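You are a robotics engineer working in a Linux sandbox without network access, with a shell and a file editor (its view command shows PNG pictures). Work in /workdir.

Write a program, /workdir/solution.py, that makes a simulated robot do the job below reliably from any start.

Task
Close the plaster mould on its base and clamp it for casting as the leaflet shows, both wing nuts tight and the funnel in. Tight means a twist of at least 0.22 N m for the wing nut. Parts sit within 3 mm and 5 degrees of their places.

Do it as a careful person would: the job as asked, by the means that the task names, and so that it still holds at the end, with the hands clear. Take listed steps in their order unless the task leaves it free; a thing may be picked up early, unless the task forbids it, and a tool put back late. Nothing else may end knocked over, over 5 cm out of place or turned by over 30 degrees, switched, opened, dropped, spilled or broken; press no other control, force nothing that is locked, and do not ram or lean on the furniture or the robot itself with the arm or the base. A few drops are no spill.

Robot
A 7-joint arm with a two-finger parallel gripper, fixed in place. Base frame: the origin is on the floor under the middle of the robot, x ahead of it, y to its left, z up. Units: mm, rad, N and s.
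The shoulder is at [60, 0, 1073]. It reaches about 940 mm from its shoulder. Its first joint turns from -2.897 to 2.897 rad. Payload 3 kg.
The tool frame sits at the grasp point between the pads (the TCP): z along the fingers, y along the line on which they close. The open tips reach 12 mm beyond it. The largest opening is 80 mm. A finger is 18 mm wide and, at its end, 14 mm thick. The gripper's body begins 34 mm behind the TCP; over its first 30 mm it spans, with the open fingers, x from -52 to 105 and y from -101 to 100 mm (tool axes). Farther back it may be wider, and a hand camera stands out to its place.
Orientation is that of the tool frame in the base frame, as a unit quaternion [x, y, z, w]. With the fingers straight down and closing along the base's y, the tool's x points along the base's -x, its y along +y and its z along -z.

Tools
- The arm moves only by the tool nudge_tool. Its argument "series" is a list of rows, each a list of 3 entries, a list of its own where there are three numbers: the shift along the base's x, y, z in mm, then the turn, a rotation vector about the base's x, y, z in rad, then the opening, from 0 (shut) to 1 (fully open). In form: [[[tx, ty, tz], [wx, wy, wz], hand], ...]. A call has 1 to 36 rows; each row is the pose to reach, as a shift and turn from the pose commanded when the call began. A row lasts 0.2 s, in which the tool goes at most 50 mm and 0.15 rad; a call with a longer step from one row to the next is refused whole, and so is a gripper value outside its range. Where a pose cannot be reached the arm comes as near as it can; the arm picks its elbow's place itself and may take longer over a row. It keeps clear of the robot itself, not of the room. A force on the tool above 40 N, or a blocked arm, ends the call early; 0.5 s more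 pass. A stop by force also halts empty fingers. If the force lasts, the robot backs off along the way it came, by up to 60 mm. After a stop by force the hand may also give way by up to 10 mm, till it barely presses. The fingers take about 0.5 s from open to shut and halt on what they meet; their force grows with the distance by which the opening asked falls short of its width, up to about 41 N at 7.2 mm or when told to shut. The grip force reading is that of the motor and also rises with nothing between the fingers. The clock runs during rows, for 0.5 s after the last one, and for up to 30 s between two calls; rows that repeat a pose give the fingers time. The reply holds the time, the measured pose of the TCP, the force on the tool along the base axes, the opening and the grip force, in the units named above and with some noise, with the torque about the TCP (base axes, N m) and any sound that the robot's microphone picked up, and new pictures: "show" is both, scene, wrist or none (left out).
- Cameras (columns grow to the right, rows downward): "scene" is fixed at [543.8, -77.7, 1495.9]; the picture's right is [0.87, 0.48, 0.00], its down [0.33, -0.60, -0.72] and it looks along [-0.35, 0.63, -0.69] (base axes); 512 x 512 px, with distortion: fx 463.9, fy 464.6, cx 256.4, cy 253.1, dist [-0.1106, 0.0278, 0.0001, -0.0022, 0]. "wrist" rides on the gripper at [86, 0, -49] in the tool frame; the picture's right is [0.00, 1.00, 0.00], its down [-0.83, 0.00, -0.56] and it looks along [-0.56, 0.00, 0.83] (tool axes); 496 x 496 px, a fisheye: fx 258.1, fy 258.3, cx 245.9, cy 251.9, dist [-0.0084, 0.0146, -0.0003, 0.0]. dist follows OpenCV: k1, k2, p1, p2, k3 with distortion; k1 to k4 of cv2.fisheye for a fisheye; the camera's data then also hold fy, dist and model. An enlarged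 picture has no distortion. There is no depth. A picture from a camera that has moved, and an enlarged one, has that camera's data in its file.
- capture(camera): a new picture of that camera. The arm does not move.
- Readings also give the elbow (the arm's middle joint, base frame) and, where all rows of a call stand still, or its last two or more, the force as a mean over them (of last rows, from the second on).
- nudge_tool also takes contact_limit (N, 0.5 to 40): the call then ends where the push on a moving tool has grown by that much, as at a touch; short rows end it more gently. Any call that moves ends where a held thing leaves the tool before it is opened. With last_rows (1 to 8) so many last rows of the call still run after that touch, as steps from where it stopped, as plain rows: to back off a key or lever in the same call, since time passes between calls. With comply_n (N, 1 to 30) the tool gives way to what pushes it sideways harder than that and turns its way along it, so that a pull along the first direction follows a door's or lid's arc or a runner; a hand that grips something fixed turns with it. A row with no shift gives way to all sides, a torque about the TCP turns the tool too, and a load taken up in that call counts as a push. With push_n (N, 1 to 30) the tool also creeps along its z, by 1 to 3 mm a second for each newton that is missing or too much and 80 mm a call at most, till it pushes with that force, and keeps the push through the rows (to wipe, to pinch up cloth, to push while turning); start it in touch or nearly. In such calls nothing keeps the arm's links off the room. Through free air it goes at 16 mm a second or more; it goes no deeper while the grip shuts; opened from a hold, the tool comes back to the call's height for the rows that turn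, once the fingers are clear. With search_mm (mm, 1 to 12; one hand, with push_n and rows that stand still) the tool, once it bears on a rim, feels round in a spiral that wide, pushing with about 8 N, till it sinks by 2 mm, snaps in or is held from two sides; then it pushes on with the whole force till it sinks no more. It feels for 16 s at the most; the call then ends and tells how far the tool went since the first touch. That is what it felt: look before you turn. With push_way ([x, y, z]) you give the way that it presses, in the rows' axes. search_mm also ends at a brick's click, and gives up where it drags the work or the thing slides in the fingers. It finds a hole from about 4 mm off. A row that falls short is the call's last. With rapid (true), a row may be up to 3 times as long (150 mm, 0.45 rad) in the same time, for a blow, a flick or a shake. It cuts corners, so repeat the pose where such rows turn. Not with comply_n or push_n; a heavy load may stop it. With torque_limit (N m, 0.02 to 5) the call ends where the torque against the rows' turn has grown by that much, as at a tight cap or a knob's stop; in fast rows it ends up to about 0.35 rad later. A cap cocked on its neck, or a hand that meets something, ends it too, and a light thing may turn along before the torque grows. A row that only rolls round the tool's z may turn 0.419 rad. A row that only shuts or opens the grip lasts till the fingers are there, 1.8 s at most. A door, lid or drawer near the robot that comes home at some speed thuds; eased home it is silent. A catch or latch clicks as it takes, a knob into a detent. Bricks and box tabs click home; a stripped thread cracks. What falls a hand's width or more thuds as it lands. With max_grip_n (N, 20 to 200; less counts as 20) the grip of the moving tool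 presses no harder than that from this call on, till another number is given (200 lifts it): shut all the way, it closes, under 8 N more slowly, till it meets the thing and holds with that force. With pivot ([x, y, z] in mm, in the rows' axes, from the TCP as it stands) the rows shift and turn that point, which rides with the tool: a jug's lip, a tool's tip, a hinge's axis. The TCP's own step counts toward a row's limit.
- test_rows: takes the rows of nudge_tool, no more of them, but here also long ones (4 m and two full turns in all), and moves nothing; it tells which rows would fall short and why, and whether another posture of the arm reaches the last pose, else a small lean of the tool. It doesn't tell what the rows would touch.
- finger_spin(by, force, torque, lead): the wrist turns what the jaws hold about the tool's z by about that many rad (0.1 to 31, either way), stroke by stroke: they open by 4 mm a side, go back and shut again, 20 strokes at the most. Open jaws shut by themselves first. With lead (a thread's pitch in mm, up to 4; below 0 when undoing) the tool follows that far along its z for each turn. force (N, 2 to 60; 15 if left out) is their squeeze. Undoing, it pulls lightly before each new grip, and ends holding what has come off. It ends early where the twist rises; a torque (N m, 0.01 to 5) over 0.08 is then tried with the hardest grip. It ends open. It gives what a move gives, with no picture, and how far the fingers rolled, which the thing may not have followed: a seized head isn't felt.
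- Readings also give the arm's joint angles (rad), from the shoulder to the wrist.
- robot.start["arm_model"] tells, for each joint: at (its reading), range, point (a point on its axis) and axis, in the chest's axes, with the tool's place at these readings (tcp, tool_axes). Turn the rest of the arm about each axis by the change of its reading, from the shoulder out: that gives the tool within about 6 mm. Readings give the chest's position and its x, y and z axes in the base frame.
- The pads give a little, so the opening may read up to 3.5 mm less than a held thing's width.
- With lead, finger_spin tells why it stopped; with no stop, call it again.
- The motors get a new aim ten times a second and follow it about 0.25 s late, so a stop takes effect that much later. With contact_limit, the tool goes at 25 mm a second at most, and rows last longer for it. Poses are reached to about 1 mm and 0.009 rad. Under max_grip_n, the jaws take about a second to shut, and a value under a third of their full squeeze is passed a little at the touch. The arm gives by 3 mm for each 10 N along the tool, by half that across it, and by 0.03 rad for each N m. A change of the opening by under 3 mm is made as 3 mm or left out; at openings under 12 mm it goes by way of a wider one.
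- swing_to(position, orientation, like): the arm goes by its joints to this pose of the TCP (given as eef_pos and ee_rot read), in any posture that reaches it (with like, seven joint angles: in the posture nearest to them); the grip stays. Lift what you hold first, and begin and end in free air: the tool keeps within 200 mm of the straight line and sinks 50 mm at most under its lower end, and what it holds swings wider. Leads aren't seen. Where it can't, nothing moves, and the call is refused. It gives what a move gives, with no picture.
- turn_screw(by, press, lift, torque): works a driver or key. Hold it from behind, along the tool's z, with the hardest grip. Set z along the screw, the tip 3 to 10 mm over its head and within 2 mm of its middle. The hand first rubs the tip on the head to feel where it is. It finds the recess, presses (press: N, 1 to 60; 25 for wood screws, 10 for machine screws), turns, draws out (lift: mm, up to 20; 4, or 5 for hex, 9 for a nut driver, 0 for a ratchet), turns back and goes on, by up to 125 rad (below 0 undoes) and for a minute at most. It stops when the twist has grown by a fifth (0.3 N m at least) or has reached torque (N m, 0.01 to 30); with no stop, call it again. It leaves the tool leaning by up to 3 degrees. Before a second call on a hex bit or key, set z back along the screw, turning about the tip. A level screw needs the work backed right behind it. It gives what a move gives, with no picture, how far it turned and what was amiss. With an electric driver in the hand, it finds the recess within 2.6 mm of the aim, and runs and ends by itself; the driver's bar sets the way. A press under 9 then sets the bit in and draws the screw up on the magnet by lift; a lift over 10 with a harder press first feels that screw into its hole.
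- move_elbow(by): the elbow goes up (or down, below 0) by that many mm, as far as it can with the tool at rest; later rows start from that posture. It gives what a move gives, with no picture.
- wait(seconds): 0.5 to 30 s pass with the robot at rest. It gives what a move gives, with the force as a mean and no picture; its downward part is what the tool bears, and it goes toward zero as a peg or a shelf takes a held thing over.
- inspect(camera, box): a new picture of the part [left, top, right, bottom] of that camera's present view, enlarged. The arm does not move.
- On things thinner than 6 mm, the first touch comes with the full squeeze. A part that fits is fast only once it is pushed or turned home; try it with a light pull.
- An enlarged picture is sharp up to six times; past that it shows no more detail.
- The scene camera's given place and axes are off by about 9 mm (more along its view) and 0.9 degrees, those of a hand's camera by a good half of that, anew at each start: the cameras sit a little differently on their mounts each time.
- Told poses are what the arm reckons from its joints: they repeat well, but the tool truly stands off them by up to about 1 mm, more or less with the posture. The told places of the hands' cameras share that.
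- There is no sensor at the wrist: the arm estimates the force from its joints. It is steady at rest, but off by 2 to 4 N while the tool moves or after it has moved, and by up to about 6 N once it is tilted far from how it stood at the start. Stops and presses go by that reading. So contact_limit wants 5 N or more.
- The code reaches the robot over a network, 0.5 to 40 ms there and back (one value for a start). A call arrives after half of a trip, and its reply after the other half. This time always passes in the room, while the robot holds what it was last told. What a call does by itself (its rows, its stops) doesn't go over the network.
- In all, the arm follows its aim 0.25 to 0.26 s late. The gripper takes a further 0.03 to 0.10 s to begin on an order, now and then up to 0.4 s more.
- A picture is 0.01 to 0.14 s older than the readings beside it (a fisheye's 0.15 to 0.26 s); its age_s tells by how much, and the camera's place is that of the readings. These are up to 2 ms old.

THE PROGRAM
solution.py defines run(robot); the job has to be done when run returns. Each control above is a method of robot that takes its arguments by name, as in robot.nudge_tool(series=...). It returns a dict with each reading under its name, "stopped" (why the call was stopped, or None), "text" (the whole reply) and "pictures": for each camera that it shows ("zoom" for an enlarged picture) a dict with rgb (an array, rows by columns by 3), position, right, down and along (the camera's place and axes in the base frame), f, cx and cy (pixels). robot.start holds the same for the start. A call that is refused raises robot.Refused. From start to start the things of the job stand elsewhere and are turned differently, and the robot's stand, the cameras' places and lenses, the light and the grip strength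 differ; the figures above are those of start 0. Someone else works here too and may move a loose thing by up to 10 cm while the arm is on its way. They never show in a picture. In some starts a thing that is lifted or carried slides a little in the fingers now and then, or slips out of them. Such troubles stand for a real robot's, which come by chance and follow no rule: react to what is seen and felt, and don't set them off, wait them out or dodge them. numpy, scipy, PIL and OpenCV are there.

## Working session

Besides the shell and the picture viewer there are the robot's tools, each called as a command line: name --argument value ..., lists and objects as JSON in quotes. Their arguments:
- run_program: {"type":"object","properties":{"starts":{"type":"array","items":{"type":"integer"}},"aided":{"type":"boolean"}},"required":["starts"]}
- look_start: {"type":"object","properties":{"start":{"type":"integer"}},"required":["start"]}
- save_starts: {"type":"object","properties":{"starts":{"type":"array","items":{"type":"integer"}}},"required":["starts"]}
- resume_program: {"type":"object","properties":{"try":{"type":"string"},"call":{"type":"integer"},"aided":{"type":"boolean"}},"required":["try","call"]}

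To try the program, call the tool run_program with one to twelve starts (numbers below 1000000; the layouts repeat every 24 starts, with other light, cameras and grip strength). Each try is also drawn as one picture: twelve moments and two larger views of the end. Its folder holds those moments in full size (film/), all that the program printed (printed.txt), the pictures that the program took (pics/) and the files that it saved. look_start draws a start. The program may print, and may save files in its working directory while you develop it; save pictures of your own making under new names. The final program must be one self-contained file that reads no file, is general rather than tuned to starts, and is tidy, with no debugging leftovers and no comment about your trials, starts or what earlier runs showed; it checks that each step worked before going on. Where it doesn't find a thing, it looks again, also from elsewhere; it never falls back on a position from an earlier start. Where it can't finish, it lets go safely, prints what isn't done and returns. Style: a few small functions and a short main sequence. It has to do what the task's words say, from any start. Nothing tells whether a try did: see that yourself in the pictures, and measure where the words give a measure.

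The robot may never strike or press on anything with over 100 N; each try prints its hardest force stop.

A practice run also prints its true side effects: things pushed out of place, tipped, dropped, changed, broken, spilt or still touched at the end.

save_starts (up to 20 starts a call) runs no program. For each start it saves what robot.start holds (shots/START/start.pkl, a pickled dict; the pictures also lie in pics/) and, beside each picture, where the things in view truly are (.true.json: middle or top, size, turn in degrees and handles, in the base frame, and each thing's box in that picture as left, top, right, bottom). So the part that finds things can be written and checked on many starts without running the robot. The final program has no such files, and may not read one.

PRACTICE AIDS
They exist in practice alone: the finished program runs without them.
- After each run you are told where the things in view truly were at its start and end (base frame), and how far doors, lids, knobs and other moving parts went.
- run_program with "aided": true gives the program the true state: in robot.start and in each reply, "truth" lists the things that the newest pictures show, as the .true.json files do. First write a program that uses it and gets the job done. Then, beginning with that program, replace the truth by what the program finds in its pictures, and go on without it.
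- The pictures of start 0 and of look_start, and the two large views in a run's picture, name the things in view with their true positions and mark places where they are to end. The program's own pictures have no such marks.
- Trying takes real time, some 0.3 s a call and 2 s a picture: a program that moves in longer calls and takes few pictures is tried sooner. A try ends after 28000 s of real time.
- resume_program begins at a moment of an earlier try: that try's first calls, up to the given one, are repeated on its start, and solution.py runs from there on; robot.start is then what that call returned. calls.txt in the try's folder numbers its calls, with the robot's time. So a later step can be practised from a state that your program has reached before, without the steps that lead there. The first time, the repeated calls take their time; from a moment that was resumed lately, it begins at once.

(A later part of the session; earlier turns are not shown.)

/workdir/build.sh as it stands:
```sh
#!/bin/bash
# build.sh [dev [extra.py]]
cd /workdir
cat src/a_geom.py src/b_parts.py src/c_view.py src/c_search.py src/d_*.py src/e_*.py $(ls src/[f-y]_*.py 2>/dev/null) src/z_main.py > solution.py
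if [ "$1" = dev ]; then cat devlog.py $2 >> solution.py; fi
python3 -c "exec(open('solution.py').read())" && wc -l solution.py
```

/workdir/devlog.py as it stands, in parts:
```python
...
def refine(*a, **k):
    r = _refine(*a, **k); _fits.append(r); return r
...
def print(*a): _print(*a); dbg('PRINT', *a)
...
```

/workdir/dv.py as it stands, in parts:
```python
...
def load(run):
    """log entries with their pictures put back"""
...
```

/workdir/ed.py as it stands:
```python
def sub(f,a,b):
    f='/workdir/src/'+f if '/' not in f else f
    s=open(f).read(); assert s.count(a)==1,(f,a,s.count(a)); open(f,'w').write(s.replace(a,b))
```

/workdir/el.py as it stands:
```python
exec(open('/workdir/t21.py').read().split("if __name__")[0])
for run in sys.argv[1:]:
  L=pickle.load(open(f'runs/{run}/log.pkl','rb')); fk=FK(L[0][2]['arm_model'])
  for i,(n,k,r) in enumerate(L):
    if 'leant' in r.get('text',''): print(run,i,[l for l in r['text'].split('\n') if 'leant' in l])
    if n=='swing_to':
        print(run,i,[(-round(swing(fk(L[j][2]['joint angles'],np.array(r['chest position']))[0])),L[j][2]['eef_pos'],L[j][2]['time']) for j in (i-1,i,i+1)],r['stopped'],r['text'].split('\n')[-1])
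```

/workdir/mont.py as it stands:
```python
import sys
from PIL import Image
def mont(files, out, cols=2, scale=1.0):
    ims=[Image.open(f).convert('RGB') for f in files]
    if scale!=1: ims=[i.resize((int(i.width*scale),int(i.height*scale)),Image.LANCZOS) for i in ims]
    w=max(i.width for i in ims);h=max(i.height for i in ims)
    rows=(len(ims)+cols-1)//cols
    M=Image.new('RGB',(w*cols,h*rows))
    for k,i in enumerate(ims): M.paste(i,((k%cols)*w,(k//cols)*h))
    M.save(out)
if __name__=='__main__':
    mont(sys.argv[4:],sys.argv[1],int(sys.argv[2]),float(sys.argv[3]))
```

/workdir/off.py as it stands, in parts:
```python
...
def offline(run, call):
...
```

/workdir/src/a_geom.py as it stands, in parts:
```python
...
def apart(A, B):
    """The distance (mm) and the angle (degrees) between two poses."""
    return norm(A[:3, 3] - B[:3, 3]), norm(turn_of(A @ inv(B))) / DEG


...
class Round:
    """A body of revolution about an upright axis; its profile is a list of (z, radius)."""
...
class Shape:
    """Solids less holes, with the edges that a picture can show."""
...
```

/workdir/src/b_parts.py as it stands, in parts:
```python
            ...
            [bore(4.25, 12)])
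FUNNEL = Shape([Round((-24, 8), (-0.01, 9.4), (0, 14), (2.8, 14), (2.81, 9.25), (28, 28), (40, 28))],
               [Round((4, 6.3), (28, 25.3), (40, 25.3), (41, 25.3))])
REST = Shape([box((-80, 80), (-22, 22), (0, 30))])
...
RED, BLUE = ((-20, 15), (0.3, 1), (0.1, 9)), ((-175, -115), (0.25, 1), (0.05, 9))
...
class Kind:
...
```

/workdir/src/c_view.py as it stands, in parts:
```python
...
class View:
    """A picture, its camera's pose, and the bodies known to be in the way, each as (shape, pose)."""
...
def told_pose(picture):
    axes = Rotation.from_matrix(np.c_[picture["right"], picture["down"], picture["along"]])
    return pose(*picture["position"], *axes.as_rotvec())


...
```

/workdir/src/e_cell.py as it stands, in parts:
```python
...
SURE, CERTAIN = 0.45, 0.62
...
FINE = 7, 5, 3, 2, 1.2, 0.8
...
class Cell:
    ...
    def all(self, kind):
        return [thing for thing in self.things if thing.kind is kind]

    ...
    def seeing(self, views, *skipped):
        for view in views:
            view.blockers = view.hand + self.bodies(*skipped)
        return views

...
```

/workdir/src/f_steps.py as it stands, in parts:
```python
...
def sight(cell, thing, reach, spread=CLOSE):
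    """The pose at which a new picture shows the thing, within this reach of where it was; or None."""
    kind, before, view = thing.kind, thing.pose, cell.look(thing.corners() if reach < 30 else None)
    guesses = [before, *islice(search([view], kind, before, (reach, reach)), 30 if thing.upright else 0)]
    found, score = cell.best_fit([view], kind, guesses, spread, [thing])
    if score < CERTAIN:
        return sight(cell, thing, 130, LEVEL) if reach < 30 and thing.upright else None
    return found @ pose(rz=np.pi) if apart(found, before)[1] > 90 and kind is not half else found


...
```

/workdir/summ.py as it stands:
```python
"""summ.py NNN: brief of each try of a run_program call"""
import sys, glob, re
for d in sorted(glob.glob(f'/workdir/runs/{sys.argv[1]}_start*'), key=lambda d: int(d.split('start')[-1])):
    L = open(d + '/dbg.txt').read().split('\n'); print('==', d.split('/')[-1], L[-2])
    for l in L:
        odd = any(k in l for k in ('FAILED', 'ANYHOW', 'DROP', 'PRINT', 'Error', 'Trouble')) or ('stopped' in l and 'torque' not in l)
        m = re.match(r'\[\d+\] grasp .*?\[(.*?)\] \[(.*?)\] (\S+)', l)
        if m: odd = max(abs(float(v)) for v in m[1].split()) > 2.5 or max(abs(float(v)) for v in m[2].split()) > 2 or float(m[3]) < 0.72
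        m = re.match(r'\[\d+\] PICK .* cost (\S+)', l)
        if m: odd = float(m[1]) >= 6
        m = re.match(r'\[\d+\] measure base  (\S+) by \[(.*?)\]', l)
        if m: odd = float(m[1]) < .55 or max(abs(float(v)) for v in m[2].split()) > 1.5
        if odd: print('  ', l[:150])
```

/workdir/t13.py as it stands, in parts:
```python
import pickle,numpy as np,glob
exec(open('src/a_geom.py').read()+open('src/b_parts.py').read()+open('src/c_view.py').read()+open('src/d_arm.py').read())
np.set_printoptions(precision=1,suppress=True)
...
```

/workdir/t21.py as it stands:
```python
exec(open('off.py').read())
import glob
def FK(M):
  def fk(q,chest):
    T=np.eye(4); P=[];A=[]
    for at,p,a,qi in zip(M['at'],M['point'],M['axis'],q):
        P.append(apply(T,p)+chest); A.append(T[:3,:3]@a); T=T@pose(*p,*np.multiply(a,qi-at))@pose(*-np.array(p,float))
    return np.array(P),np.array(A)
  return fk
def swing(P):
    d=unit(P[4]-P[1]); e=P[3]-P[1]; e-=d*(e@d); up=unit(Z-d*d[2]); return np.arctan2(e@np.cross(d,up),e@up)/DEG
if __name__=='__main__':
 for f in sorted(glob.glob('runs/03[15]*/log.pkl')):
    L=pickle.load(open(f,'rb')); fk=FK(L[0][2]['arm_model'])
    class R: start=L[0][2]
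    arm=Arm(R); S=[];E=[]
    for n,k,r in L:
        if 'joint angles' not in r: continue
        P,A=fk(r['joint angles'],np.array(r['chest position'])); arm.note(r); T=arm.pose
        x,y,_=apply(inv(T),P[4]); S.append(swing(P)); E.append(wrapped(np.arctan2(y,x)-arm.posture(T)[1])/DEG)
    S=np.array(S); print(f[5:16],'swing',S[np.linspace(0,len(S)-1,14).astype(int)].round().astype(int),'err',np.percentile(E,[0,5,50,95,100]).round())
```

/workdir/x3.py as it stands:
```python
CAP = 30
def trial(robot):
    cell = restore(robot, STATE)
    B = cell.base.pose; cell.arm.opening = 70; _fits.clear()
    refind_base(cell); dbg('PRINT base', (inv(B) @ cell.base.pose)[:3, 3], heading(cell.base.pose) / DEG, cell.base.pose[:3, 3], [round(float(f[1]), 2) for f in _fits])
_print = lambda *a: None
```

```bash
cd /workdir; python3 summ.py 041 | cut -c1-150 | awk '/^==/{n=0} n++<16'; python3 el.py 041_start240 041_start241 041_start244 041_start245 041_start246 041_start247 041_start248 041_start250 | cut -c1-200
```

```text
== 041_start240 [455] cpu 84
   [43] PICK mould half cost 9.0 lean 9 w 42 [-278.2   75.5   69.3] yaw 51.6 tilt 9.0 room 30 spare 12 twist 100 swing 0
   [55] grasp mould half [ 1.6 -0.1  0.9] [-0.3 -8.4 -0.3] 0.80 w 42.2 
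   [70] grasp mould half [0.2 0.6 5.7] [ 1.5 -0.1  0. ] 0.95 w 33.0 
   [112] grasp yoke [ 0.9 -0.1  4.5] [ 0.  -0.1 -0.1] 0.82 w 15.6 
   [175] grasp bar [-0.1 -0.1  0.7] [-0.  -2.9  0. ] 0.89 w 37.7 
   [216] grasp wing nut [-0.3 -0.1  2.7] [-0.1  0.1  0. ] 0.83 w 39.4 
   [315] grasp wing nut [-1.2 -0.1  2.9] [ 0.1  2.3 -0. ] 0.84 w 39.4 
   [333] measure base  0.87 by [-1.3  1.7  0.1] [ 0.  -0.  -0.2]  
   [429]    stopped: stopped in row 2: the held thing left the tool; the commanded pose is  F [0.1, 0.4, -0.8] Mz -0.15 [199.3, 622.3, 927.8]
   [455] PRINT The mould is closed and clamped, and the funnel is in.
== 041_start241 [414] cpu 61
   [188] measure base  0.81 by [ 0.8 -1.9 -0.1] [-0.1 -0.1 -0.7]  
   [414] PRINT The mould is closed and clamped, and the funnel is in.
== 041_start244 [582] cpu 330
   [42] PICK mould half cost 6.0 lean 0 w 42 [-246.2   81.4   69.3] yaw -27.0 tilt 0.0 room 29 spare 16 twist 32 swing 0
   [67]    stopped: stopped in row 8: the held thing left the tool; the commanded pose is  F [0.7, -0.1, 0.3] Mz 0.04 [333.3, 643.5, 903.1]
   [67] PRINT Trouble: the part slipped out of the fingers.
   [81] ANYHOW mould half 3 reach 160 score 0.77 next 0.50 [-127.2   44.3   -6.9] yaw 8.0 tilt 12.4 41s 
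   [87] ANYHOW mould half 3 reach 53 score 0.91 next 0.36 [-127.1   43.6   -5.8] yaw 8.0 tilt 12.3 27s 
   [99] grasp mould half [-0.1 -0.1 13.6] [ 0.1 -0.3 -0.1] 0.93 w 42.2 
   [110] ANYHOW mould half 3 reach 160 score 0.80 next 0.50 [-178.4 -140.4  -18.5] yaw 7.7 tilt 0.1 32s 
   [116] ANYHOW mould half 3 reach 53 score 0.81 next 0.51 [-178.5 -140.5  -17.7] yaw 7.7 tilt 0.0 26s 
   [124]    stopped: stopped in row 10: the held thing left the tool; the commanded pose is F [0.2, 0.4, 0.2] Mz -0.07 [546.3, 436.6, 914.1]
   [124] PRINT Trouble: the part slipped out of the fingers.
   [132] ANYHOW mould half 3 reach 160 score 0.73 next 0.57 [256.   45.1  32.7] yaw -73.9 tilt 89.9 34s 
   [139] ANYHOW mould half 3 reach 53 score 0.87 next 0.65 [255.5  45.1  34.2] yaw -59.6 tilt 89.9 21s 
   [164] ANYHOW mould half 3 reach 160 score 0.77 next 0.57 [316.8   1.3 -18.6] yaw -170.0 tilt 0.2 33s 
   [171] ANYHOW mould half 3 reach 53 score 0.91 next 0.57 [317.3   1.1 -17.7] yaw -170.1 tilt 0.1 21s 
   [223] grasp yoke [ 1.2 -0.   0.2] [ 0.1 -2.5 -0.1] 0.87 w 15.2 
== 041_start245 [525] cpu 94
   [54] grasp mould half [ 0.  -0.8  7.5] [-1.4 -0.   0. ] 0.93 w 32.5 
   [59] PICK mould half cost 10.5 lean 0 w 42 [-256.   118.6   71.9] yaw -17.1 tilt 36.0 room 29 spare 24 twist 39 swing 0
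   [90] grasp mould half [0.1 0.7 6.6] [1.3 0.  0. ] 0.95 w 32.5 
   [127] grasp mould half [ 0.1 -0.8  7.1] [-1.4  0.  -0. ] 0.93 w 32.5 
   [366]    stopped: stopped in row 4: the held thing left the tool; the commanded pose is  F [-0.4, 1.4, -1.0] Mz 0.05 [144.0, 614.8, 856.3]
   [366] PRINT Trouble: the part slipped out of the fingers.
   [380] ANYHOW wing nut 3 reach 27 score 0.75 next 0.45 [-168.1  -90.3  -18.4] yaw 89.4 tilt 0.5 6s 
   [525] PRINT The mould is closed and clamped, and the funnel is in.
== 041_start246 [436] cpu 73
   [42] PICK mould half cost 15.2 lean 26 w 42 [-244.4   87.7   68.5] yaw 29.5 tilt 26.0 room 19 spare 1 twist 92 swing 0
   [56] grasp mould half [-0.4 -0.1  1. ] [-0.   3.7 -0.5] 0.89 w 42.0 
   [436] PRINT The mould is closed and clamped, and the funnel is in.
== 041_start247 [435] cpu 65
   [42] PICK mould half cost 9.0 lean 0 w 42 [-230.5   76.8   71.3] yaw -60.8 tilt 24.0 room 19 spare 34 twist 5 swing 0
   [61] PICK mould half cost 12.5 lean 18 w 42 [-30.8 133.9  68.7] yaw -167.5 tilt 18.0 room 25 spare 22 twist -87 swing 0
   [425] measure base  0.91 by [ 1.  -1.8 -0.2] [ 0.  -0.  -2.4]  
   [435] PRINT The mould is closed and clamped, and the funnel is in.
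== 041_start248 [523] cpu 106
   [38] PICK plug cost 7.0 lean 9 w 48 [-297.4   84.6    0.5] yaw -135.0 tilt 9.0 room 2 spare 8 twist -79 swing 0
   [52] grasp plug [-0.1  0.6  0.5] [5.8 0.4 0.1] 0.85 w 47.2 
   [91] grasp mould half [0.2 0.7 4.4] [ 1.7 -0.1  0.1] 0.95 w 32.8 
   [148]    stopped: stopped in row 6: the held thing left the tool; the commanded pose is  F [-1.1, -1.1, -0.8] Mz -0.23 [564.2, 517.8, 816.9]
   [148] PRINT Trouble: the part slipped out of the fingers.
   [164] ANYHOW yoke 3 reach 44 score 0.82 next 0.56 [180.7 148.9 -18.6] yaw -63.7 tilt 0.2 7s 
   [198] grasp yoke [-1.2 -0.1  0.1] [0.  3.7 0.2] 0.95 w 15.2 
   [240] grasp bar [ 0.3 -0.1  0.9] [ 0.3 -2.8 -0.2] 0.89 w 37.6 
   [259]    stopped: stopped in row 7: the held thing left the tool; the commanded pose is  F [-1.5, 0.4, -0.5] Mz 0.0 [122.2, 639.8, 791.6]
   [259] PRINT Trouble: the part slipped out of the fingers.
   [273] ANYHOW wing nut 3 reach 27 score 0.77 next 0.21 [-259.3 -102.9  -18.5] yaw -178.0 tilt 0.6 6s 
   [523] PRINT The mould is closed and clamped, and the funnel is in.
== 041_start250 [471] cpu 111
   [72] grasp mould half [ 0.  -0.8  5.9] [-1.8  0.1  0.1] 0.88 w 32.8 
   [94] grasp yoke [-0.9 -0.1  0.9] [-0.   4.1  0. ] 0.90 w 15.4 
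   [115] grasp yoke [ 2.9 -0.2 -0.5] [ 0.1 -1.5 -0. ] 0.89 w 15.5 
   [124] PRINT Trouble: the second yoke is not seen in its place.
   [142] ANYHOW yoke 3 reach 44 score 0.84 next 0.48 [-40.4   2.   72.7] yaw 179.2 tilt 0.8 9s 
   [163] PRINT Trouble: the collar is not seen in its place.
   [175] ANYHOW collar 3 reach 160 score 0.65 next 0.43 [-1.1  1.9 99.2] yaw -0.0 tilt 0.6 12s 
   [181] ANYHOW collar 3 reach 36 score 0.82 next 0.31 [ -0.4   2.1 100.4] yaw 45.1 tilt 0.2 3s 
   [212] grasp bar [-0.  -0.   0.2] [0.1 2.7 0.1] 0.89 w 37.7 
   [461] grasp funnel [ 0.3 -0.1 10.4] [ 1.2  0.3 -0.1] 0.75 w 54.4 
   [471] PRINT The mould is closed and clamped, and the funnel is in.
```

```bash
cd /workdir && cat seg.sh shots.sh; ./seg.sh 041_start250 100 200 | cut -c1-170; ./shots.sh 041_start250 115 165 4 0.7
```

```text
#!/bin/bash
# seg.sh RUN from to
awk -v a=$2 -v b=$3 'match($0,/^\[[0-9]+\]/){n=substr($0,2,RLENGTH-2)+0; if(n>=a&&n<=b)print substr($0,1,150)}' /workdir/runs/$1/dbg.txt
#!/bin/bash
# shots.sh RUN from to cols scale
cd /workdir; python3 mont.py v/a.png ${4:-4} ${5:-0.75} $(ls runs/$1/dbg_*.jpg | awk -F'dbg_' -v a=$2 -v b=$3 '{n=substr($2,1,3)+0; if(n>=a&&n<=b)print}')
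[103] measure base  0.79 by [0.7 0.3 0.9] [ 0.  -0.  -0.1]  
[103] measure yoke  0.87 by [-0.   0.8 -0.9] [ 0.5 -0.   0.2] [41.1  0.4 72.1] yaw -179.9 tilt 0.1 
[103] PICK yoke cost 0.5 lean 0 w 16 [174.8  47.2  29.2] yaw -124.8 tilt 0.0 room 25 spare 157 twist -29 swing 0
[107] fit yoke 1 0.93 [155.3  20.6 -18.8] yaw 145.7 tilt 0.0 
[108] fit yoke 1 0.93 [155.8  20.7 -18.7] yaw 145.6 tilt 0.0 
[115] grasp yoke [ 2.9 -0.2 -0.5] [ 0.1 -1.5 -0. ] 0.89 w 15.5 
[115] measure base  0.84 by [ 0.4 -0.3  0.4] [-0.1 -0.1 -0.2]  
[117] lower True [0.2 0.5 0.4] [0.4, 1.6, 3.6]
[118] grasp yoke [-0.   0.   0.7] [0.  0.6 0. ] 0.95 w 15.5 
[124] measure base  0.84 by [-0.8 -0.   0.2] [0.  0.1 0.1]  
[124] measure yoke  0.92 by [-1.  -2.  -0.5] [-0.2  0.5 -0.6] [-40.6   2.2  71.9] yaw 179.1 tilt 0.2 
[124] PRINT Trouble: the second yoke is not seen in its place.
[142] ANYHOW yoke 3 reach 44 score 0.84 next 0.48 [-40.4   2.   72.7] yaw 179.2 tilt 0.8 9s 
[142] PICK collar cost 0.0 lean 0 w 56 [-324.1  -87.7    1.6] yaw 0.0 tilt 0.0 room 11 spare 128 twist 49 swing 0
[146] fit collar 1 0.79 [-324.3  -88.   -18.5] yaw 0.0 tilt 0.0 
[147] fit collar 1 0.82 [-324.6  -87.7  -18.3] yaw 0.0 tilt 0.0 
[154] grasp collar [ 0.7 -0.1  0.2] [0.1 0.4 0. ] 0.87 w 54.8 
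[154] measure base  0.83 by [ 0.1 -0.3  0.4] [-0.1  0.  -0.4]  
[156] lower True [ 0.8  1.3 -0.5] [0.2, 0.2, 12.7]
[157] grasp collar [ 0.   0.1 -0.1] [0.  0.1 0. ] 0.90 w 54.8 
[163] measure base  0.80 by [ 0.  -0.2  0. ] [-0.  -0.   0.4]  
[163] measure collar  0.77 by [-0.2  0.  -0. ] [-0.  0. -0.] [-0.4  2.3 99.6] yaw -164.8 tilt 0.0 
[163] PRINT Trouble: the collar is not seen in its place.
[175] ANYHOW collar 3 reach 160 score 0.65 next 0.43 [-1.1  1.9 99.2] yaw -0.0 tilt 0.6 12s 
[181] ANYHOW collar 3 reach 36 score 0.82 next 0.31 [ -0.4   2.1 100.4] yaw 45.1 tilt 0.2 3s 
[181] PICK wing nut cost 4.5 lean 0 w 40 [-146.    -2.1   36. ] yaw -3.3 tilt 36.1 room 5 spare 82 twist 63 swing 0
[185] fit wing nut 1 0.85 [-146.1   -1.9   11.3] yaw -93.4 tilt 0.1 
[186] fit wing nut 1 0.85 [-146.2   -1.5   11.4] yaw -93.4 tilt 0.1 
[190] PUT wing nut [-260.  -100.   -18.3] yaw -33.3 tilt 0.1 tool [-260.  -100.     5.7] yaw 56.7 tilt 36.0 room 28
[195] grasp wing nut [0.3 0.  0.3] [-0.1 -0.5 -0. ] 0.83 w 39.4 
[200] PICK bar cost 3.0 lean 0 w 38 [ 108.2 -139.5   -1.5] yaw 8.1 tilt 11.9 room 15 spare 322 twist 97 swing 0
```

View /workdir/v/a.png

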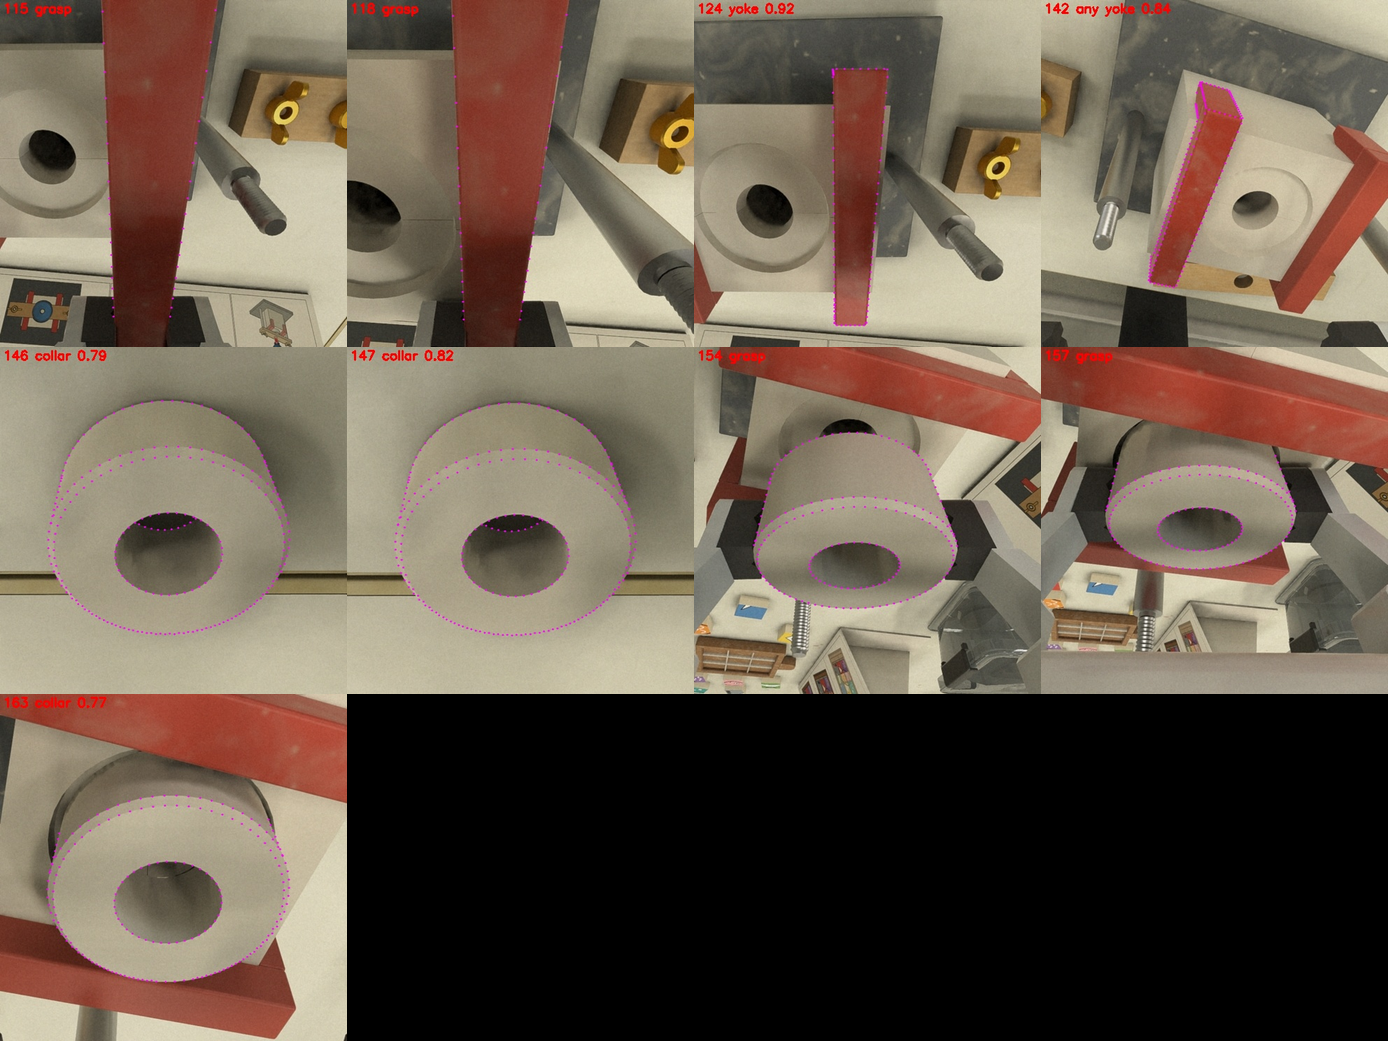

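```bash
cd /workdir && PYTHONPATH=. python3 -c "
from ed import sub
sub('f_steps.py','norm(shift) < 2.3 and','norm(shift) < 2.7 and')
"; cat x2.py; echo ----; cat rs.sh; echo ----; cat mkres.py; echo; grep -h "PICK\|PRINT" runs/041_start241/dbg.txt | cut -c1-60; grep -h "PICK\|PRINT" runs/041_start247/dbg.txt | cut -c1-60
```

```text
DROPS.update({'plug': 1, 'yoke': 2, 'collar': 1, 'bar': 1, 'funnel': 1})
def trial(robot):
    cell = Cell(robot); persist(take_stock, cell, 3)
    persist(advance, cell, 11); persist(stand_clear, cell, 3); print([s.name for s in steps_left(cell)])
_print = lambda *a: None
----
#!/bin/bash
# rs.sh RUN CALL steps-left-to-stop cap [drops dict]
cd /workdir
cat > x3.py <<X
CAP = $4
DROPS.update(${5:-{\}})
def trial(robot):
    cell = restore(robot, STATE)
    persist(lambda cell: advance(cell) or len(steps_left(cell)) <= $3, cell, 5); print(len(steps_left(cell)), 'left')
_print = lambda *a: None
X
python3 mkres.py $1 $2 x3.py && ./build.sh dev res.py
----
"""mkres.py RUN CALL body.py -> res.py (state after that call + body)"""
import sys, pickle
run, call, body = sys.argv[1], int(sys.argv[2]), sys.argv[3]
S = pickle.load(open(f'runs/{run}/states.pkl', 'rb'))[call]
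open('res.py', 'w').write(f'from numpy import array\nFROM = {call}\nSTATE = {S!r}\n' + open(body).read())

[19] PICK plug cost 0.0 lean 0 w 48 [-95.  137.4  -3.5] yaw 
[42] PICK mould half cost 0.0 lean 0 w 34 [247.7 112.8  81.1
[62] PICK mould half cost 0.0 lean 0 w 34 [-248.3   96.2   8
[82] PICK yoke cost 0.0 lean 0 w 16 [ 217.7 -114.8   28.9] y
[103] PICK yoke cost 0.0 lean 0 w 16 [203.6  -8.3  29.4] yaw
[124] PICK collar cost 0.0 lean 0 w 56 [-118.2 -157.     1.7
[145] PICK bar cost 3.5 lean 0 w 38 [  22.  -167.5   -2. ] y
[166] PICK wing nut cost 0.0 lean 0 w 40 [-202.5  -68.1   33
[263] PICK wing nut cost 0.0 lean 0 w 40 [-156.   -56.1   33
[392] PICK funnel cost 0.0 lean 0 w 56 [-261.6  -82.5   49.7
[414] PRINT The mould is closed and clamped, and the funnel 
[19] PICK plug cost 0.0 lean 0 w 48 [-140.2 -192.6   -3.5] y
[42] PICK mould half cost 9.0 lean 0 w 42 [-230.5   76.8   7
[61] PICK mould half cost 12.5 lean 18 w 42 [-30.8 133.9  68
[80] PICK mould half cost 0.0 lean 0 w 34 [182.1  63.2  81. 
[100] PICK mould half cost 0.0 lean 0 w 34 [183.3 -43.1  81.
[120] PICK yoke cost 0.0 lean 0 w 16 [ 286.9 -139.2   28.3] 
[141] PICK yoke cost 0.0 lean 0 w 16 [255.1   4.2  29. ] yaw
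[162] PICK collar cost 0.0 lean 0 w 56 [-287.2 -143.1    0.9
[183] PICK bar cost 1.5 lean 0 w 38 [ 117.7 -145.4   -3.7] y
[204] PICK wing nut cost 0.0 lean 0 w 40 [-184.4  -48.8   33
[301] PICK wing nut cost 0.0 lean 0 w 40 [-232.7  -44.8   33
[412] PICK funnel cost 0.0 lean 0 w 56 [-293.2  -38.3   50.6
[435] PRINT The mould is closed and clamped, and the funnel 
```

```bash
cd /workdir && ./rs.sh 041_start241 392 0 250 "{'funnel':2}"
```

```text
1665 solution.py
```

resume_program --try "041_start241" --call 392 --aided true

```text
start 241: the program ran to its end; ended at 1265 s after 154 calls; force stops 0; side effects: none; picture: runs/042_start241/film.png
truly, at the start (base frame, mm): plaster foot plug middle [427.0, 661.0, 761.0], turned -130.0 degrees; plaster mould half middle [289.0, 748.0, 802.0], turned 176.0 degrees; plaster mould half middle [647.0, 397.0, 802.0], turned -53.0 degrees; mould yoke middle [488.0, 234.0, 773.0], turned 35.0 degrees; mould yoke middle [552.0, 318.0, 773.0], turned -149.0 degrees; plaster collar middle [201.0, 468.0, 763.0], turned 48.0 degrees; clamp bar middle [327.0, 340.0, 758.0], turned 148.0 degrees; slip funnel middle [152.0, 624.0, 788.0], turned 148.0 degrees; wing nut middle [205.0, 592.0, 791.0], turned 58.0 degrees; wing nut middle [246.0, 567.0, 791.0], turned 58.0 degrees; red picture tile middle [658.0, 71.0, 757.0], turned 140.0 degrees; casting base middle [396.0, 495.0, 835.0], turned -45.0 degrees; blue picture tile middle [721.0, 141.0, 757.0], turned -140.0 degrees
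truly, at the end (base frame, mm): plaster mould half middle [383.0, 482.0, 820.0], turned 134.0 degrees; plaster mould half middle [409.0, 508.0, 820.0], turned -46.0 degrees; mould yoke middle [425.0, 466.0, 864.0], turned 134.0 degrees; mould yoke middle [368.0, 524.0, 864.0], turned -45.0 degrees; plaster collar middle [397.0, 496.0, 881.0], turned -43.0 degrees; clamp bar middle [397.0, 495.0, 902.0], turned 135.0 degrees; slip funnel middle [396.0, 495.0, 918.0], turned -135.0 degrees; wing nut middle [341.0, 551.0, 921.0], turned 76.0 degrees; wing nut middle [451.0, 439.0, 921.0], turned -99.0 degrees; casting base middle [396.0, 495.0, 835.0], turned -45.0 degrees; funnel rest middle [194.0, 598.0, 768.0], turned -32.0 degrees; leaflet middle [598.0, 758.0, 883.0], turned -59.0 degrees
truly, parts that move: spares box back clip turns from 0 (shut) to 120 (open) degrees: 0 at the start, 0 to 0 on the way, 0 at the end
```

```bash
cd /workdir; r=$(ls -t runs | head -1); echo $r; grep -v "fit \|measure base" runs/$r/dbg.txt | cut -c1-170 | head -60
```

```text
042_start241
[393] PICK funnel cost 0.0 lean 0 w 56 [-261.6  -82.5   49.7] yaw 13.2 tilt 0.0 room 30 spare 168 twist 67 swing 0
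[404] DROP funnel row 5 of 27 [-187.5  -58.6   87.1] yaw 9.3 tilt 0.2 w 0.0
[404] PRINT Trouble: the part slipped out of the fingers.
[419] ANYHOW funnel 3 reach 40 score 0.70 next 0.23 [-249.4   50.2   21. ] yaw -10.5 tilt 179.7 13s | true off [-1.   0.1 -0.5] tilt 180
[419] PICK funnel cost 1.4 lean 0 w 17.5 [-249.3   50.3   34.7] yaw 4.4 tilt 35.2 room 12 spare 87 twist 65 swing 0
[428] PUT funnel [-225.2   33.9   17.1] yaw 104.8 tilt 90.2 tool [-233.6   24.    17.1] yaw 70.1 tilt 56.2 room 9
[430] DROP funnel row 10 of 23 [-233.3   39.6   86.3] yaw 18.4 tilt 141.9 w 0.0
[430] PRINT Trouble: the part slipped out of the fingers.
[444] ANYHOW funnel 3 reach 40 score 0.72 next 0.26 [-186.6   61.8   21.3] yaw -32.0 tilt 179.9 13s | true off [-0.4  0.8 -0.3] tilt 180
[444] PICK funnel cost 1.4 lean 0 w 17.5 [-186.6   61.8   34.6] yaw -2.0 tilt 35.1 room 28 spare 12 twist 63 swing 0
[449] PRINT Trouble: the funnel is not where it was.
[461] ANYHOW funnel 3 reach 40 score 0.68 next 0.26 [-186.2   61.6   21.5] yaw 127.1 tilt 179.6 12s | true off [-0.3  0.5 -0. ] tilt 180
[461] PICK funnel cost 0.6 lean 0 w 17.5 [-186.1   61.6   34.8] yaw 112.2 tilt 15.3 room 30 spare 25 twist 177 swing 0
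[470] PUT funnel [287.8 -19.   23.3] yaw -174.3 tilt 99.6 tool [300.5 -17.4  25.5] yaw 156.0 tilt 65.4 room 12
[476] grasp funnel [ 0.5 -0.  -0.1] [-0.  -0.9  0. ] 0.81 w 28.0 
[494] ANYHOW funnel 3 reach 40 score 0.83 next 0.33 [302.3 -19.9  -3.6] yaw 72.6 tilt 68.3 14s | true off [ 0.1 -0.5 -1.2] tilt 68
[494] PICK funnel cost 1.0 lean 0 w 56 [271.  -24.   10.5] yaw 3.5 tilt 16.1 room 30 spare 228 twist 110 swing 0
[506] grasp funnel [-0.4 -0.1  0.7] [ 0.1  0.4 -0. ] 0.84 w 55.2 
[508] PUT funnel [200.   0.   6.] yaw 89.5 tilt 0.0 tool [200.6   0.5  40.1] yaw 44.5 tilt 53.4 room 10
[513] grasp funnel [-0.   0.   0.1] [-0.   0.1  0. ] 0.85 w 55.2 
[525] PRINT Trouble: the base was not seen where it had been.
[525] PICK funnel cost 0.0 lean 0 w 56 [199.7   1.1  44.6] yaw -150.2 tilt 0.0 room 16 spare 203 twist -52 swing 0
[537] grasp funnel [ 0.7 -0.1 -0.3] [-0.5  0.2  0. ] 0.81 w 54.9 
[539] lower True [ 0.9 -0.  -0.2] [0.5, -2.2, 1.5]
[540] grasp funnel [ 0.   0.  -0.1] [0.1 0.1 0. ] 0.89 w 54.9 
[546] measure funnel  0.87 by [-0.3 -0.5 -0.5] [-0.1  0.  -0. ] [  0.7   0.3 141.4] yaw 74.8 tilt 0.3 
[546] PRINT 0 left
[546] cpu 219
```

```bash
cd /workdir && ./seg.sh 042_start241 444 450; ./seg.sh 042_start241 494 526; ./shots.sh 042_start241 444 526 4 0.7
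```

```text
[444] ANYHOW funnel 3 reach 40 score 0.72 next 0.26 [-186.6   61.8   21.3] yaw -32.0 tilt 179.9 13s | true off [-0.4  0.8 -0.3] tilt 180
[444] PICK funnel cost 1.4 lean 0 w 17.5 [-186.6   61.8   34.6] yaw -2.0 tilt 35.1 room 28 spare 12 twist 63 swing 0
[448] fit funnel 1 0.55 [-186.2   61.9   21.3] yaw -32.1 tilt 179.8 LOW
[449] fit funnel 1 0.55 [-186.    62.1   21.3] yaw -32.1 tilt 179.8 LOW
[449] PRINT Trouble: the funnel is not where it was.
[494] ANYHOW funnel 3 reach 40 score 0.83 next 0.33 [302.3 -19.9  -3.6] yaw 72.6 tilt 68.3 14s | true off [ 0.1 -0.5 -1.2] tilt 68
[494] PICK funnel cost 1.0 lean 0 w 56 [271.  -24.   10.5] yaw 3.5 tilt 16.1 room 30 spare 228 twist 110 swing 0
[498] fit funnel 1 0.79 [302.3 -20.   -3.4] yaw 72.7 tilt 68.2 
[499] fit funnel 1 0.81 [302.4 -19.7  -3.1] yaw 72.7 tilt 68.2 
[506] grasp funnel [-0.4 -0.1  0.7] [ 0.1  0.4 -0. ] 0.84 w 55.2 
[506] measure base  0.12 by [ 0.8 -0.5 -0.1] [-0.  -0.  -0.2]  FAILED
[508] PUT funnel [200.   0.   6.] yaw 89.5 tilt 0.0 tool [200.6   0.5  40.1] yaw 44.5 tilt 53.4 room 10
[513] grasp funnel [-0.   0.   0.1] [-0.   0.1  0. ] 0.85 w 55.2 
[525] PRINT Trouble: the base was not seen where it had been.
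[525] PICK funnel cost 0.0 lean 0 w 56 [199.7   1.1  44.6] yaw -150.2 tilt 0.0 room 16 spare 203 twist -52 swing 0
```

View /workdir/v/a.png

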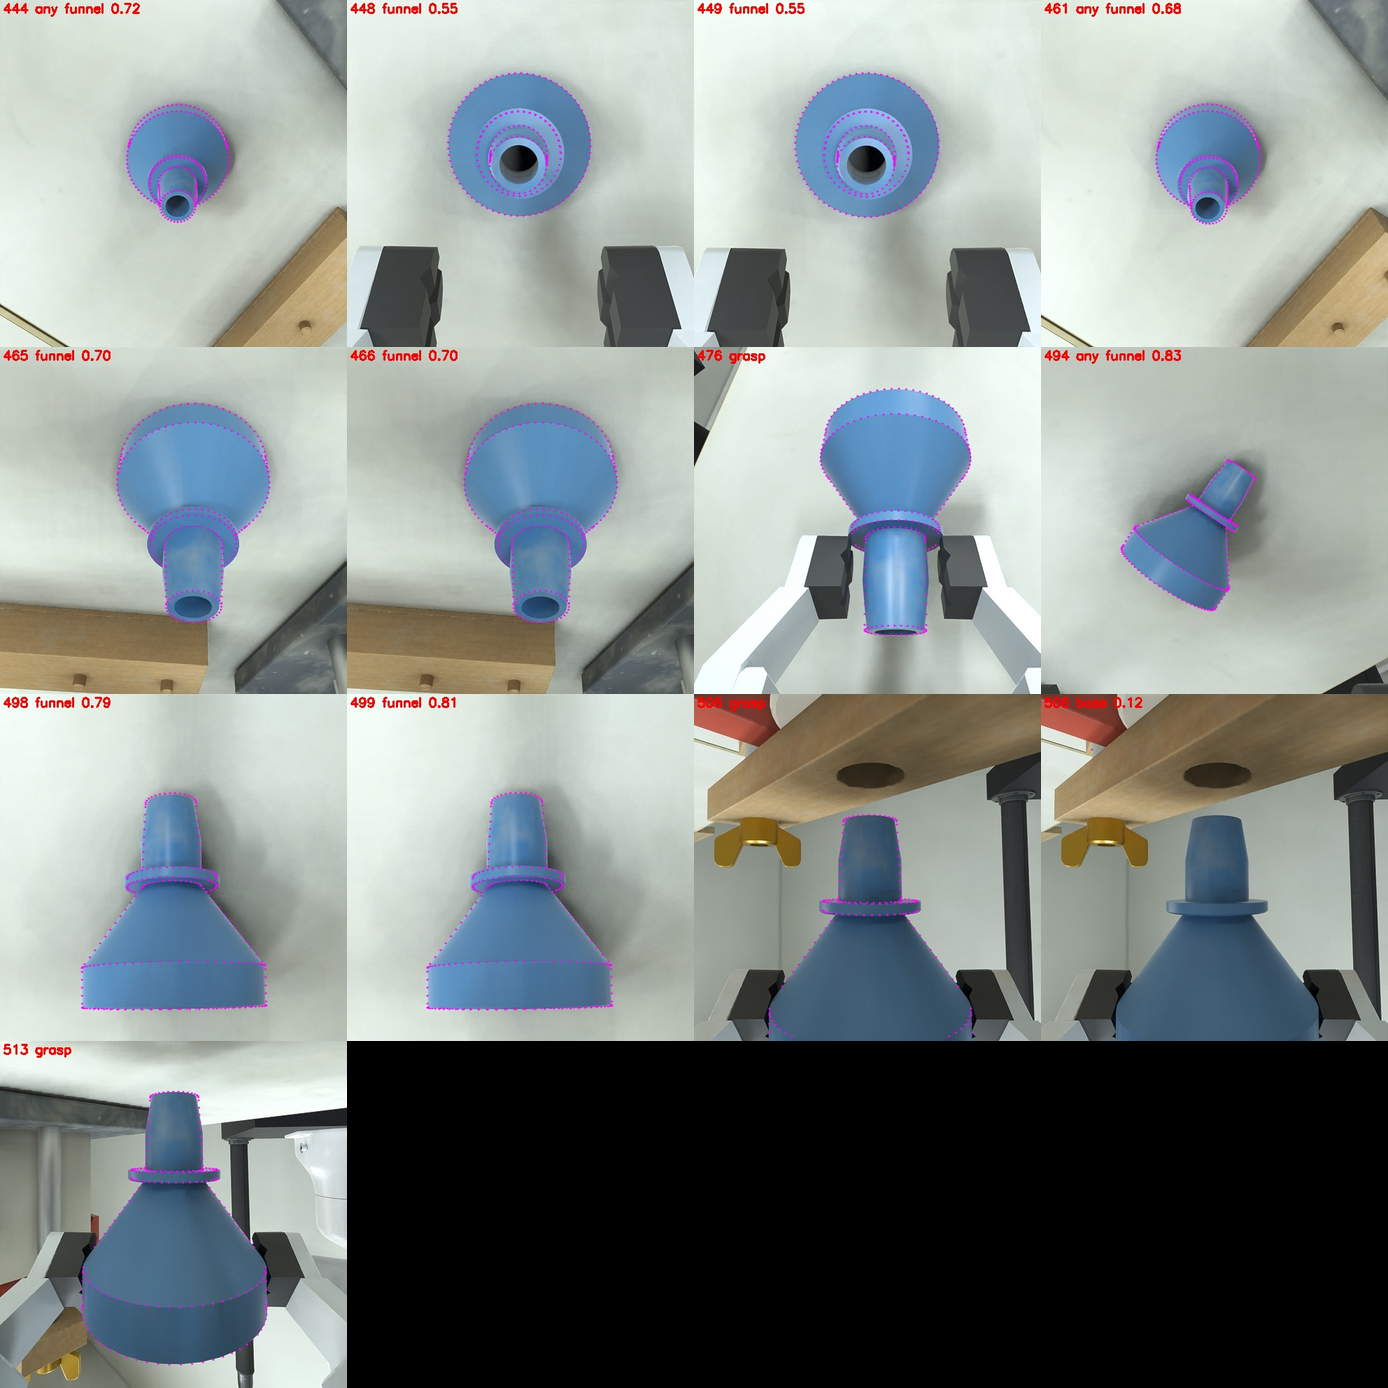

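```bash
cd /workdir && cat dv.py | head -30; cat > t31.py <<'EOF'
exec(open('off.py').read())
import dv
run='042_start241'; L=dv.load(run)
def view_at(c,i):
    i-=392
    pic=list(L[i][2]['pictures'].values())[0]; tool=told_pose(pic)@inv(c.told_mount); j=max(k for k in range(i) if 'eef_pos' in L[k][2]); tool[:3,3]=L[j][2]['eef_pos']; c.arm.pose=tool
    return View(pic,tool@c.mount,c.white,tool,L[j][2]['gripper_width'])
V=[]
for i,st in (448,447),(465,466),(476,477),(498,499),(506,507),(513,514),(537,538),(546,546):
    c=offline(run,st); t=c.all(funnel)[0]
    if t.carrier is c.arm: v=view_at(c,i); T=t.pose
    else: T=t.pose; v=view_at(c,i)
    c.seeing([v],t); V.append((v,T))
def mk(p):
    rt,zk,rk,rb,rn,zc,zf=p
    return Shape([Round((-24,rt),(zk,rk),(-0.01,rk),(0,14),(zf,14),(zf+.01,rn),(zc,28),(40,28))],[Round((-25,rb),(-24,rb),(4,rb),(zc,25.3),(40,25.3),(41,25.3))])
def score(sh):
    k=Kind('f',sh,BLUE,[0]); return np.array([refine([v],k,T,(2,2,2,.03,.03,.03),FINE)[1] for v,T in V])
np.set_printoptions(precision=2)
print(score(FUNNEL))
p=np.array([7.4,-12,9.2,5.6,9.25,28,2.8]); best=score(mk(p)); print(best)
for it in range(2):
  for j,d in enumerate([.3,1.5,.25,.3,.5,.6,.3]):
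    for s in (1,-1):
        while True:
            q=p.copy(); q[j]+=s*d/(it+1); sc=score(mk(q))
            if sc.mean()>best.mean(): p,best=q,sc
            else: break
  print(p,best)
EOF
python3 t31.py
```

```text
import pickle, sys, numpy as np, cv2
from PIL import Image
np.set_printoptions(precision=2,suppress=True,linewidth=160)
def draw(view, items, scale=1):
    im=view.data['rgb'].copy()
    if scale!=1: im=cv2.resize(im,None,fx=scale,fy=scale,interpolation=cv2.INTER_CUBIC)
    for shape,T in items:
        Tc=np.linalg.inv(view.camera)@T
        e=view.visible_edges(shape,Tc)
        for u,v in (view.pixels(e[:,:3]@Tc[:3,:3].T+Tc[:3,3])+.5)*scale-.5:
            cv2.circle(im,(int(round(u*16)),int(round(v*16))),14,(255,0,255),-1,cv2.LINE_AA,4)
    return im
def sheet(ims,cols,path,scale=1):
    h=max(i.shape[0] for i in ims);w=max(i.shape[1] for i in ims)
    M=np.zeros((h*((len(ims)+cols-1)//cols),w*cols,3),np.uint8)
    for k,i in enumerate(ims): M[k//cols*h:k//cols*h+i.shape[0],k%cols*w:k%cols*w+i.shape[1]]=i
    if scale!=1: M=cv2.resize(M,None,fx=scale,fy=scale,interpolation=cv2.INTER_AREA)
    Image.fromarray(M).save(path)
import glob
def load(run):
    """log entries with their pictures put back"""
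    L=pickle.load(open(f'runs/{run}/log.pkl','rb'))
    files=sorted(glob.glob(f'runs/{run}/pics/*.png'),key=lambda f:(int(f.split('/')[-1].split('_')[0]),f))
    i=0; last=None
    for n,k,r in L:
        if 'eef_pos' in r: last=r
        r['last']=last
        for c in sorted(r['pictures']):
            assert c in files[i],(c,files[i])
            r['pictures'][c]['rgb']=np.array(Image.open(files[i]).convert('RGB')); r['pictures'][c]['file']=files[i]; i+=1
[0.7  0.71 0.82 0.82 0.86 0.87 0.85 0.93]
[0.68 0.76 0.86 0.85 0.92 0.9  0.87 0.92]
[  7.4  -13.5    9.45   5.6    9.25  28.     2.8 ] [0.7  0.78 0.87 0.85 0.92 0.91 0.87 0.92]
[  7.4  -12.     9.45   5.45   9.25  28.     2.95] [0.72 0.79 0.89 0.86 0.93 0.92 0.87 0.91]
```

```bash
cd /workdir && cat > /tmp/p.py <<'EOF'
from ed import sub
sub('b_parts.py','''FUNNEL = Shape([Round((-24, 8), (-0.01, 9.4), (0, 14), (2.8, 14), (2.81, 9.25), (28, 28), (40, 28))],
               [Round((4, 6.3), (28, 25.3), (40, 25.3), (41, 25.3))])''','''FUNNEL = Shape([Round((-24, 7.4), (-12, 9.4), (-0.01, 9.4), (0, 14), (2.9, 14), (2.91, 9.25), (28, 28), (40, 28))],
               [Round((-25, 5.5), (-24, 5.5), (4, 5.5), (28, 25.3), (40, 25.3), (41, 25.3))])''')
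sub('f_steps.py','''    if score < CERTAIN:
        return sight(''','''    if score < SURE or score < CERTAIN and apart(found, before)[0] > 2:
        return sight(''')
EOF
PYTHONPATH=. python3 /tmp/p.py; cat >> t31.py <<'EOF'
EOF
sed -i '/^p=np.array/,$d' t31.py; echo "print([round(refine([v],funnel,T,CLOSE)[1],2) for v,T in V]); print(len(FUNNEL.core), (FUNNEL.core[:,2]>0).sum())" >> t31.py; python3 t31.py; ./rs.sh 041_start241 124 3 330 "{'collar':3,'bar':3}"
```

```text
[0.71 0.79 0.88 0.86 0.93 0.92 0.87 0.92]
[np.float64(0.67), np.float64(0.78), np.float64(0.88), np.float64(0.86), np.float64(0.91), np.float64(0.9), np.float64(0.87), np.float64(0.91)]
57 46
1665 solution.py
```

resume_program --try "041_start241" --call 124 --aided true

```text
start 241: the program ran to its end; ended at 635 s after 153 calls; force stops 0; side effects: none; picture: runs/043_start241/film.png
truly, at the start (base frame, mm): plaster foot plug middle [427.0, 661.0, 761.0], turned -130.0 degrees; plaster mould half middle [289.0, 748.0, 802.0], turned 176.0 degrees; plaster mould half middle [647.0, 397.0, 802.0], turned -53.0 degrees; mould yoke middle [488.0, 234.0, 773.0], turned 35.0 degrees; mould yoke middle [552.0, 318.0, 773.0], turned -149.0 degrees; plaster collar middle [201.0, 468.0, 763.0], turned 48.0 degrees; clamp bar middle [327.0, 340.0, 758.0], turned 148.0 degrees; slip funnel middle [152.0, 624.0, 788.0], turned 148.0 degrees; wing nut middle [205.0, 592.0, 791.0], turned 58.0 degrees; wing nut middle [246.0, 567.0, 791.0], turned 58.0 degrees; red picture tile middle [658.0, 71.0, 757.0], turned 140.0 degrees; casting base middle [396.0, 495.0, 835.0], turned -45.0 degrees; blue picture tile middle [721.0, 141.0, 757.0], turned -140.0 degrees
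truly, at the end (base frame, mm): plaster mould half middle [383.0, 482.0, 820.0], turned 135.0 degrees; plaster mould half middle [409.0, 508.0, 820.0], turned -45.0 degrees; mould yoke middle [425.0, 466.0, 864.0], turned 134.0 degrees; mould yoke middle [368.0, 524.0, 864.0], turned -45.0 degrees; plaster collar middle [396.0, 496.0, 881.0], turned -41.0 degrees; clamp bar middle [346.0, 370.0, 758.0], turned 136.0 degrees; slip funnel middle [152.0, 624.0, 788.0], turned 148.0 degrees; wing nut middle [205.0, 592.0, 791.0], turned 58.0 degrees; wing nut middle [246.0, 567.0, 791.0], turned 58.0 degrees; casting base middle [396.0, 495.0, 835.0], turned -45.0 degrees; funnel rest middle [195.0, 598.0, 768.0], turned -32.0 degrees; blue picture tile middle [721.0, 141.0, 757.0], turned -140.0 degrees
truly, parts that move: spares box back clip turns from 0 (shut) to 120 (open) degrees: 0 at the start, 0 to 0 on the way, 0 at the end
```

```bash
cd /workdir; r=$(ls -t runs | head -1); echo $r; grep -v "fit \|measure base.*  $" runs/$r/dbg.txt | cut -c1-150 | head -70
```

```text
043_start241
[125] PICK collar cost 0.0 lean 0 w 56 [-118.2 -157.     1.7] yaw 74.9 tilt 0.0 room 18 spare 300 twist 137 swing 0
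[136] DROP collar row 8 of 22 [-74.1 -95.8  96.9] yaw -34.7 tilt 0.1 w 0.0
[136] PRINT Trouble: the part slipped out of the fingers.
[150] ANYHOW collar 3 reach 160 score 0.72 next 0.45 [ -80.6 -104.6   -8.8] yaw 17.6 tilt 22.6 19s | true off [-0.5  0.  -1.1] tilt 22
[156] ANYHOW collar 3 reach 36 score 0.81 next 0.35 [ -80.4 -104.8   -7.5] yaw -4.2 tilt 22.4 8s | true off [-0.5 -0.2  0.2] tilt 22
[156] PICK collar cost 0.3 lean 0 w 56 [ -80.4 -110.9    7.3] yaw -94.3 tilt 5.2 room 11 spare 292 twist -26 swing 0
[165] PUT collar [280.   -0.  -10.7] yaw -4.6 tilt 0.1 tool [280.    0.    5.3] yaw -94.6 tilt 17.5 room 30
[167] DROP collar row 13 of 25 [ 80.1 -57.8 147.2] yaw -4.3 tilt 12.6 w 0.0
[167] PRINT Trouble: the part slipped out of the fingers.
[181] ANYHOW collar 3 reach 160 score 0.72 next 0.40 [ 128.9 -115.4   -7.7] yaw 173.5 tilt 26.1 17s | true off [-0.7  0.6 -1.4] tilt 153
[188] ANYHOW collar 3 reach 36 score 0.86 next 0.35 [ 129.3 -115.5   -5.7] yaw 178.1 tilt 27.1 8s | true off [-0.5  0.5  0.5] tilt 153
[188] PICK collar cost 0.7 lean 0 w 56 [ 127.8 -108.3    8.7] yaw -91.2 tilt 8.8 room 12 spare 319 twist 0 swing 0
[197] PUT collar [300.  -40.  -10.6] yaw -93.5 tilt 0.1 tool [300.  -40.    5.4] yaw -3.6 tilt 31.2 room 12
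[199] DROP collar row 10 of 16 [268.5 -54.2  13.4] yaw -111.1 tilt 10.5 w 0.0
[199] PRINT Trouble: the part slipped out of the fingers.
[207] ANYHOW collar 3 reach 160 score 0.70 next 0.40 [246.  -59.3 -18.5] yaw -0.0 tilt 0.2 18s | true off [-0.4  0.6 -0.9] tilt 180
[214] ANYHOW collar 3 reach 36 score 0.90 next 0.27 [246.3 -59.2 -17.6] yaw 45.1 tilt 0.0 8s | true off [-0.2  0.5 -0.1] tilt 180
[214] PICK collar cost 0.0 lean 0 w 56 [246.3 -59.2   2. ] yaw 45.1 tilt 0.0 room 30 spare 245 twist 149 swing 0
[226] grasp collar [ 0.2 -0.  -0. ] [0.6 0.3 0. ] 0.91 w 55.5 
[228] lower True [ 0.4  0.5 -1. ] [-0.7, -2.1, 2.4]
[229] grasp collar [-0.   0.  -0.1] [0. 0. 0.] 0.95 w 55.5 
[235] measure collar  0.91 by [-0.4  0.1  0.6] [-0.1 -0.  -0. ] [-0.5  0.8 99.6] yaw -14.9 tilt 0.1 
[235] PICK bar cost 3.0 lean 0 w 38 [ 100.6 -149.7   -2. ] yaw 13.1 tilt 12.0 room 10 spare 329 twist 102 swing 0
[246] DROP bar row 11 of 22 [ 50.9 -90.7 121. ] yaw 5.0 tilt 0.2 w 0.0
[246] PRINT Trouble: the part slipped out of the fingers.
[266] ANYHOW bar 3 reach 64 score 0.84 next 0.84 [  54.8 -123.5  -19.2] yaw -1.2 tilt 0.1 12s | true off [-0.   0.6 -0.3] tilt 0
[266] PICK bar cost 3.0 lean 0 w 38 [  94.8 -124.3   -2.5] yaw -1.2 tilt 11.9 room 2 spare 313 twist 87 swing 0
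[277] DROP bar row 1 of 19 [  54.5 -124.    72.7] yaw -0.8 tilt 0.1 w 0.0
[277] PRINT Trouble: the part slipped out of the fingers.
[277] PRINT 4 left
[277] cpu 146
```

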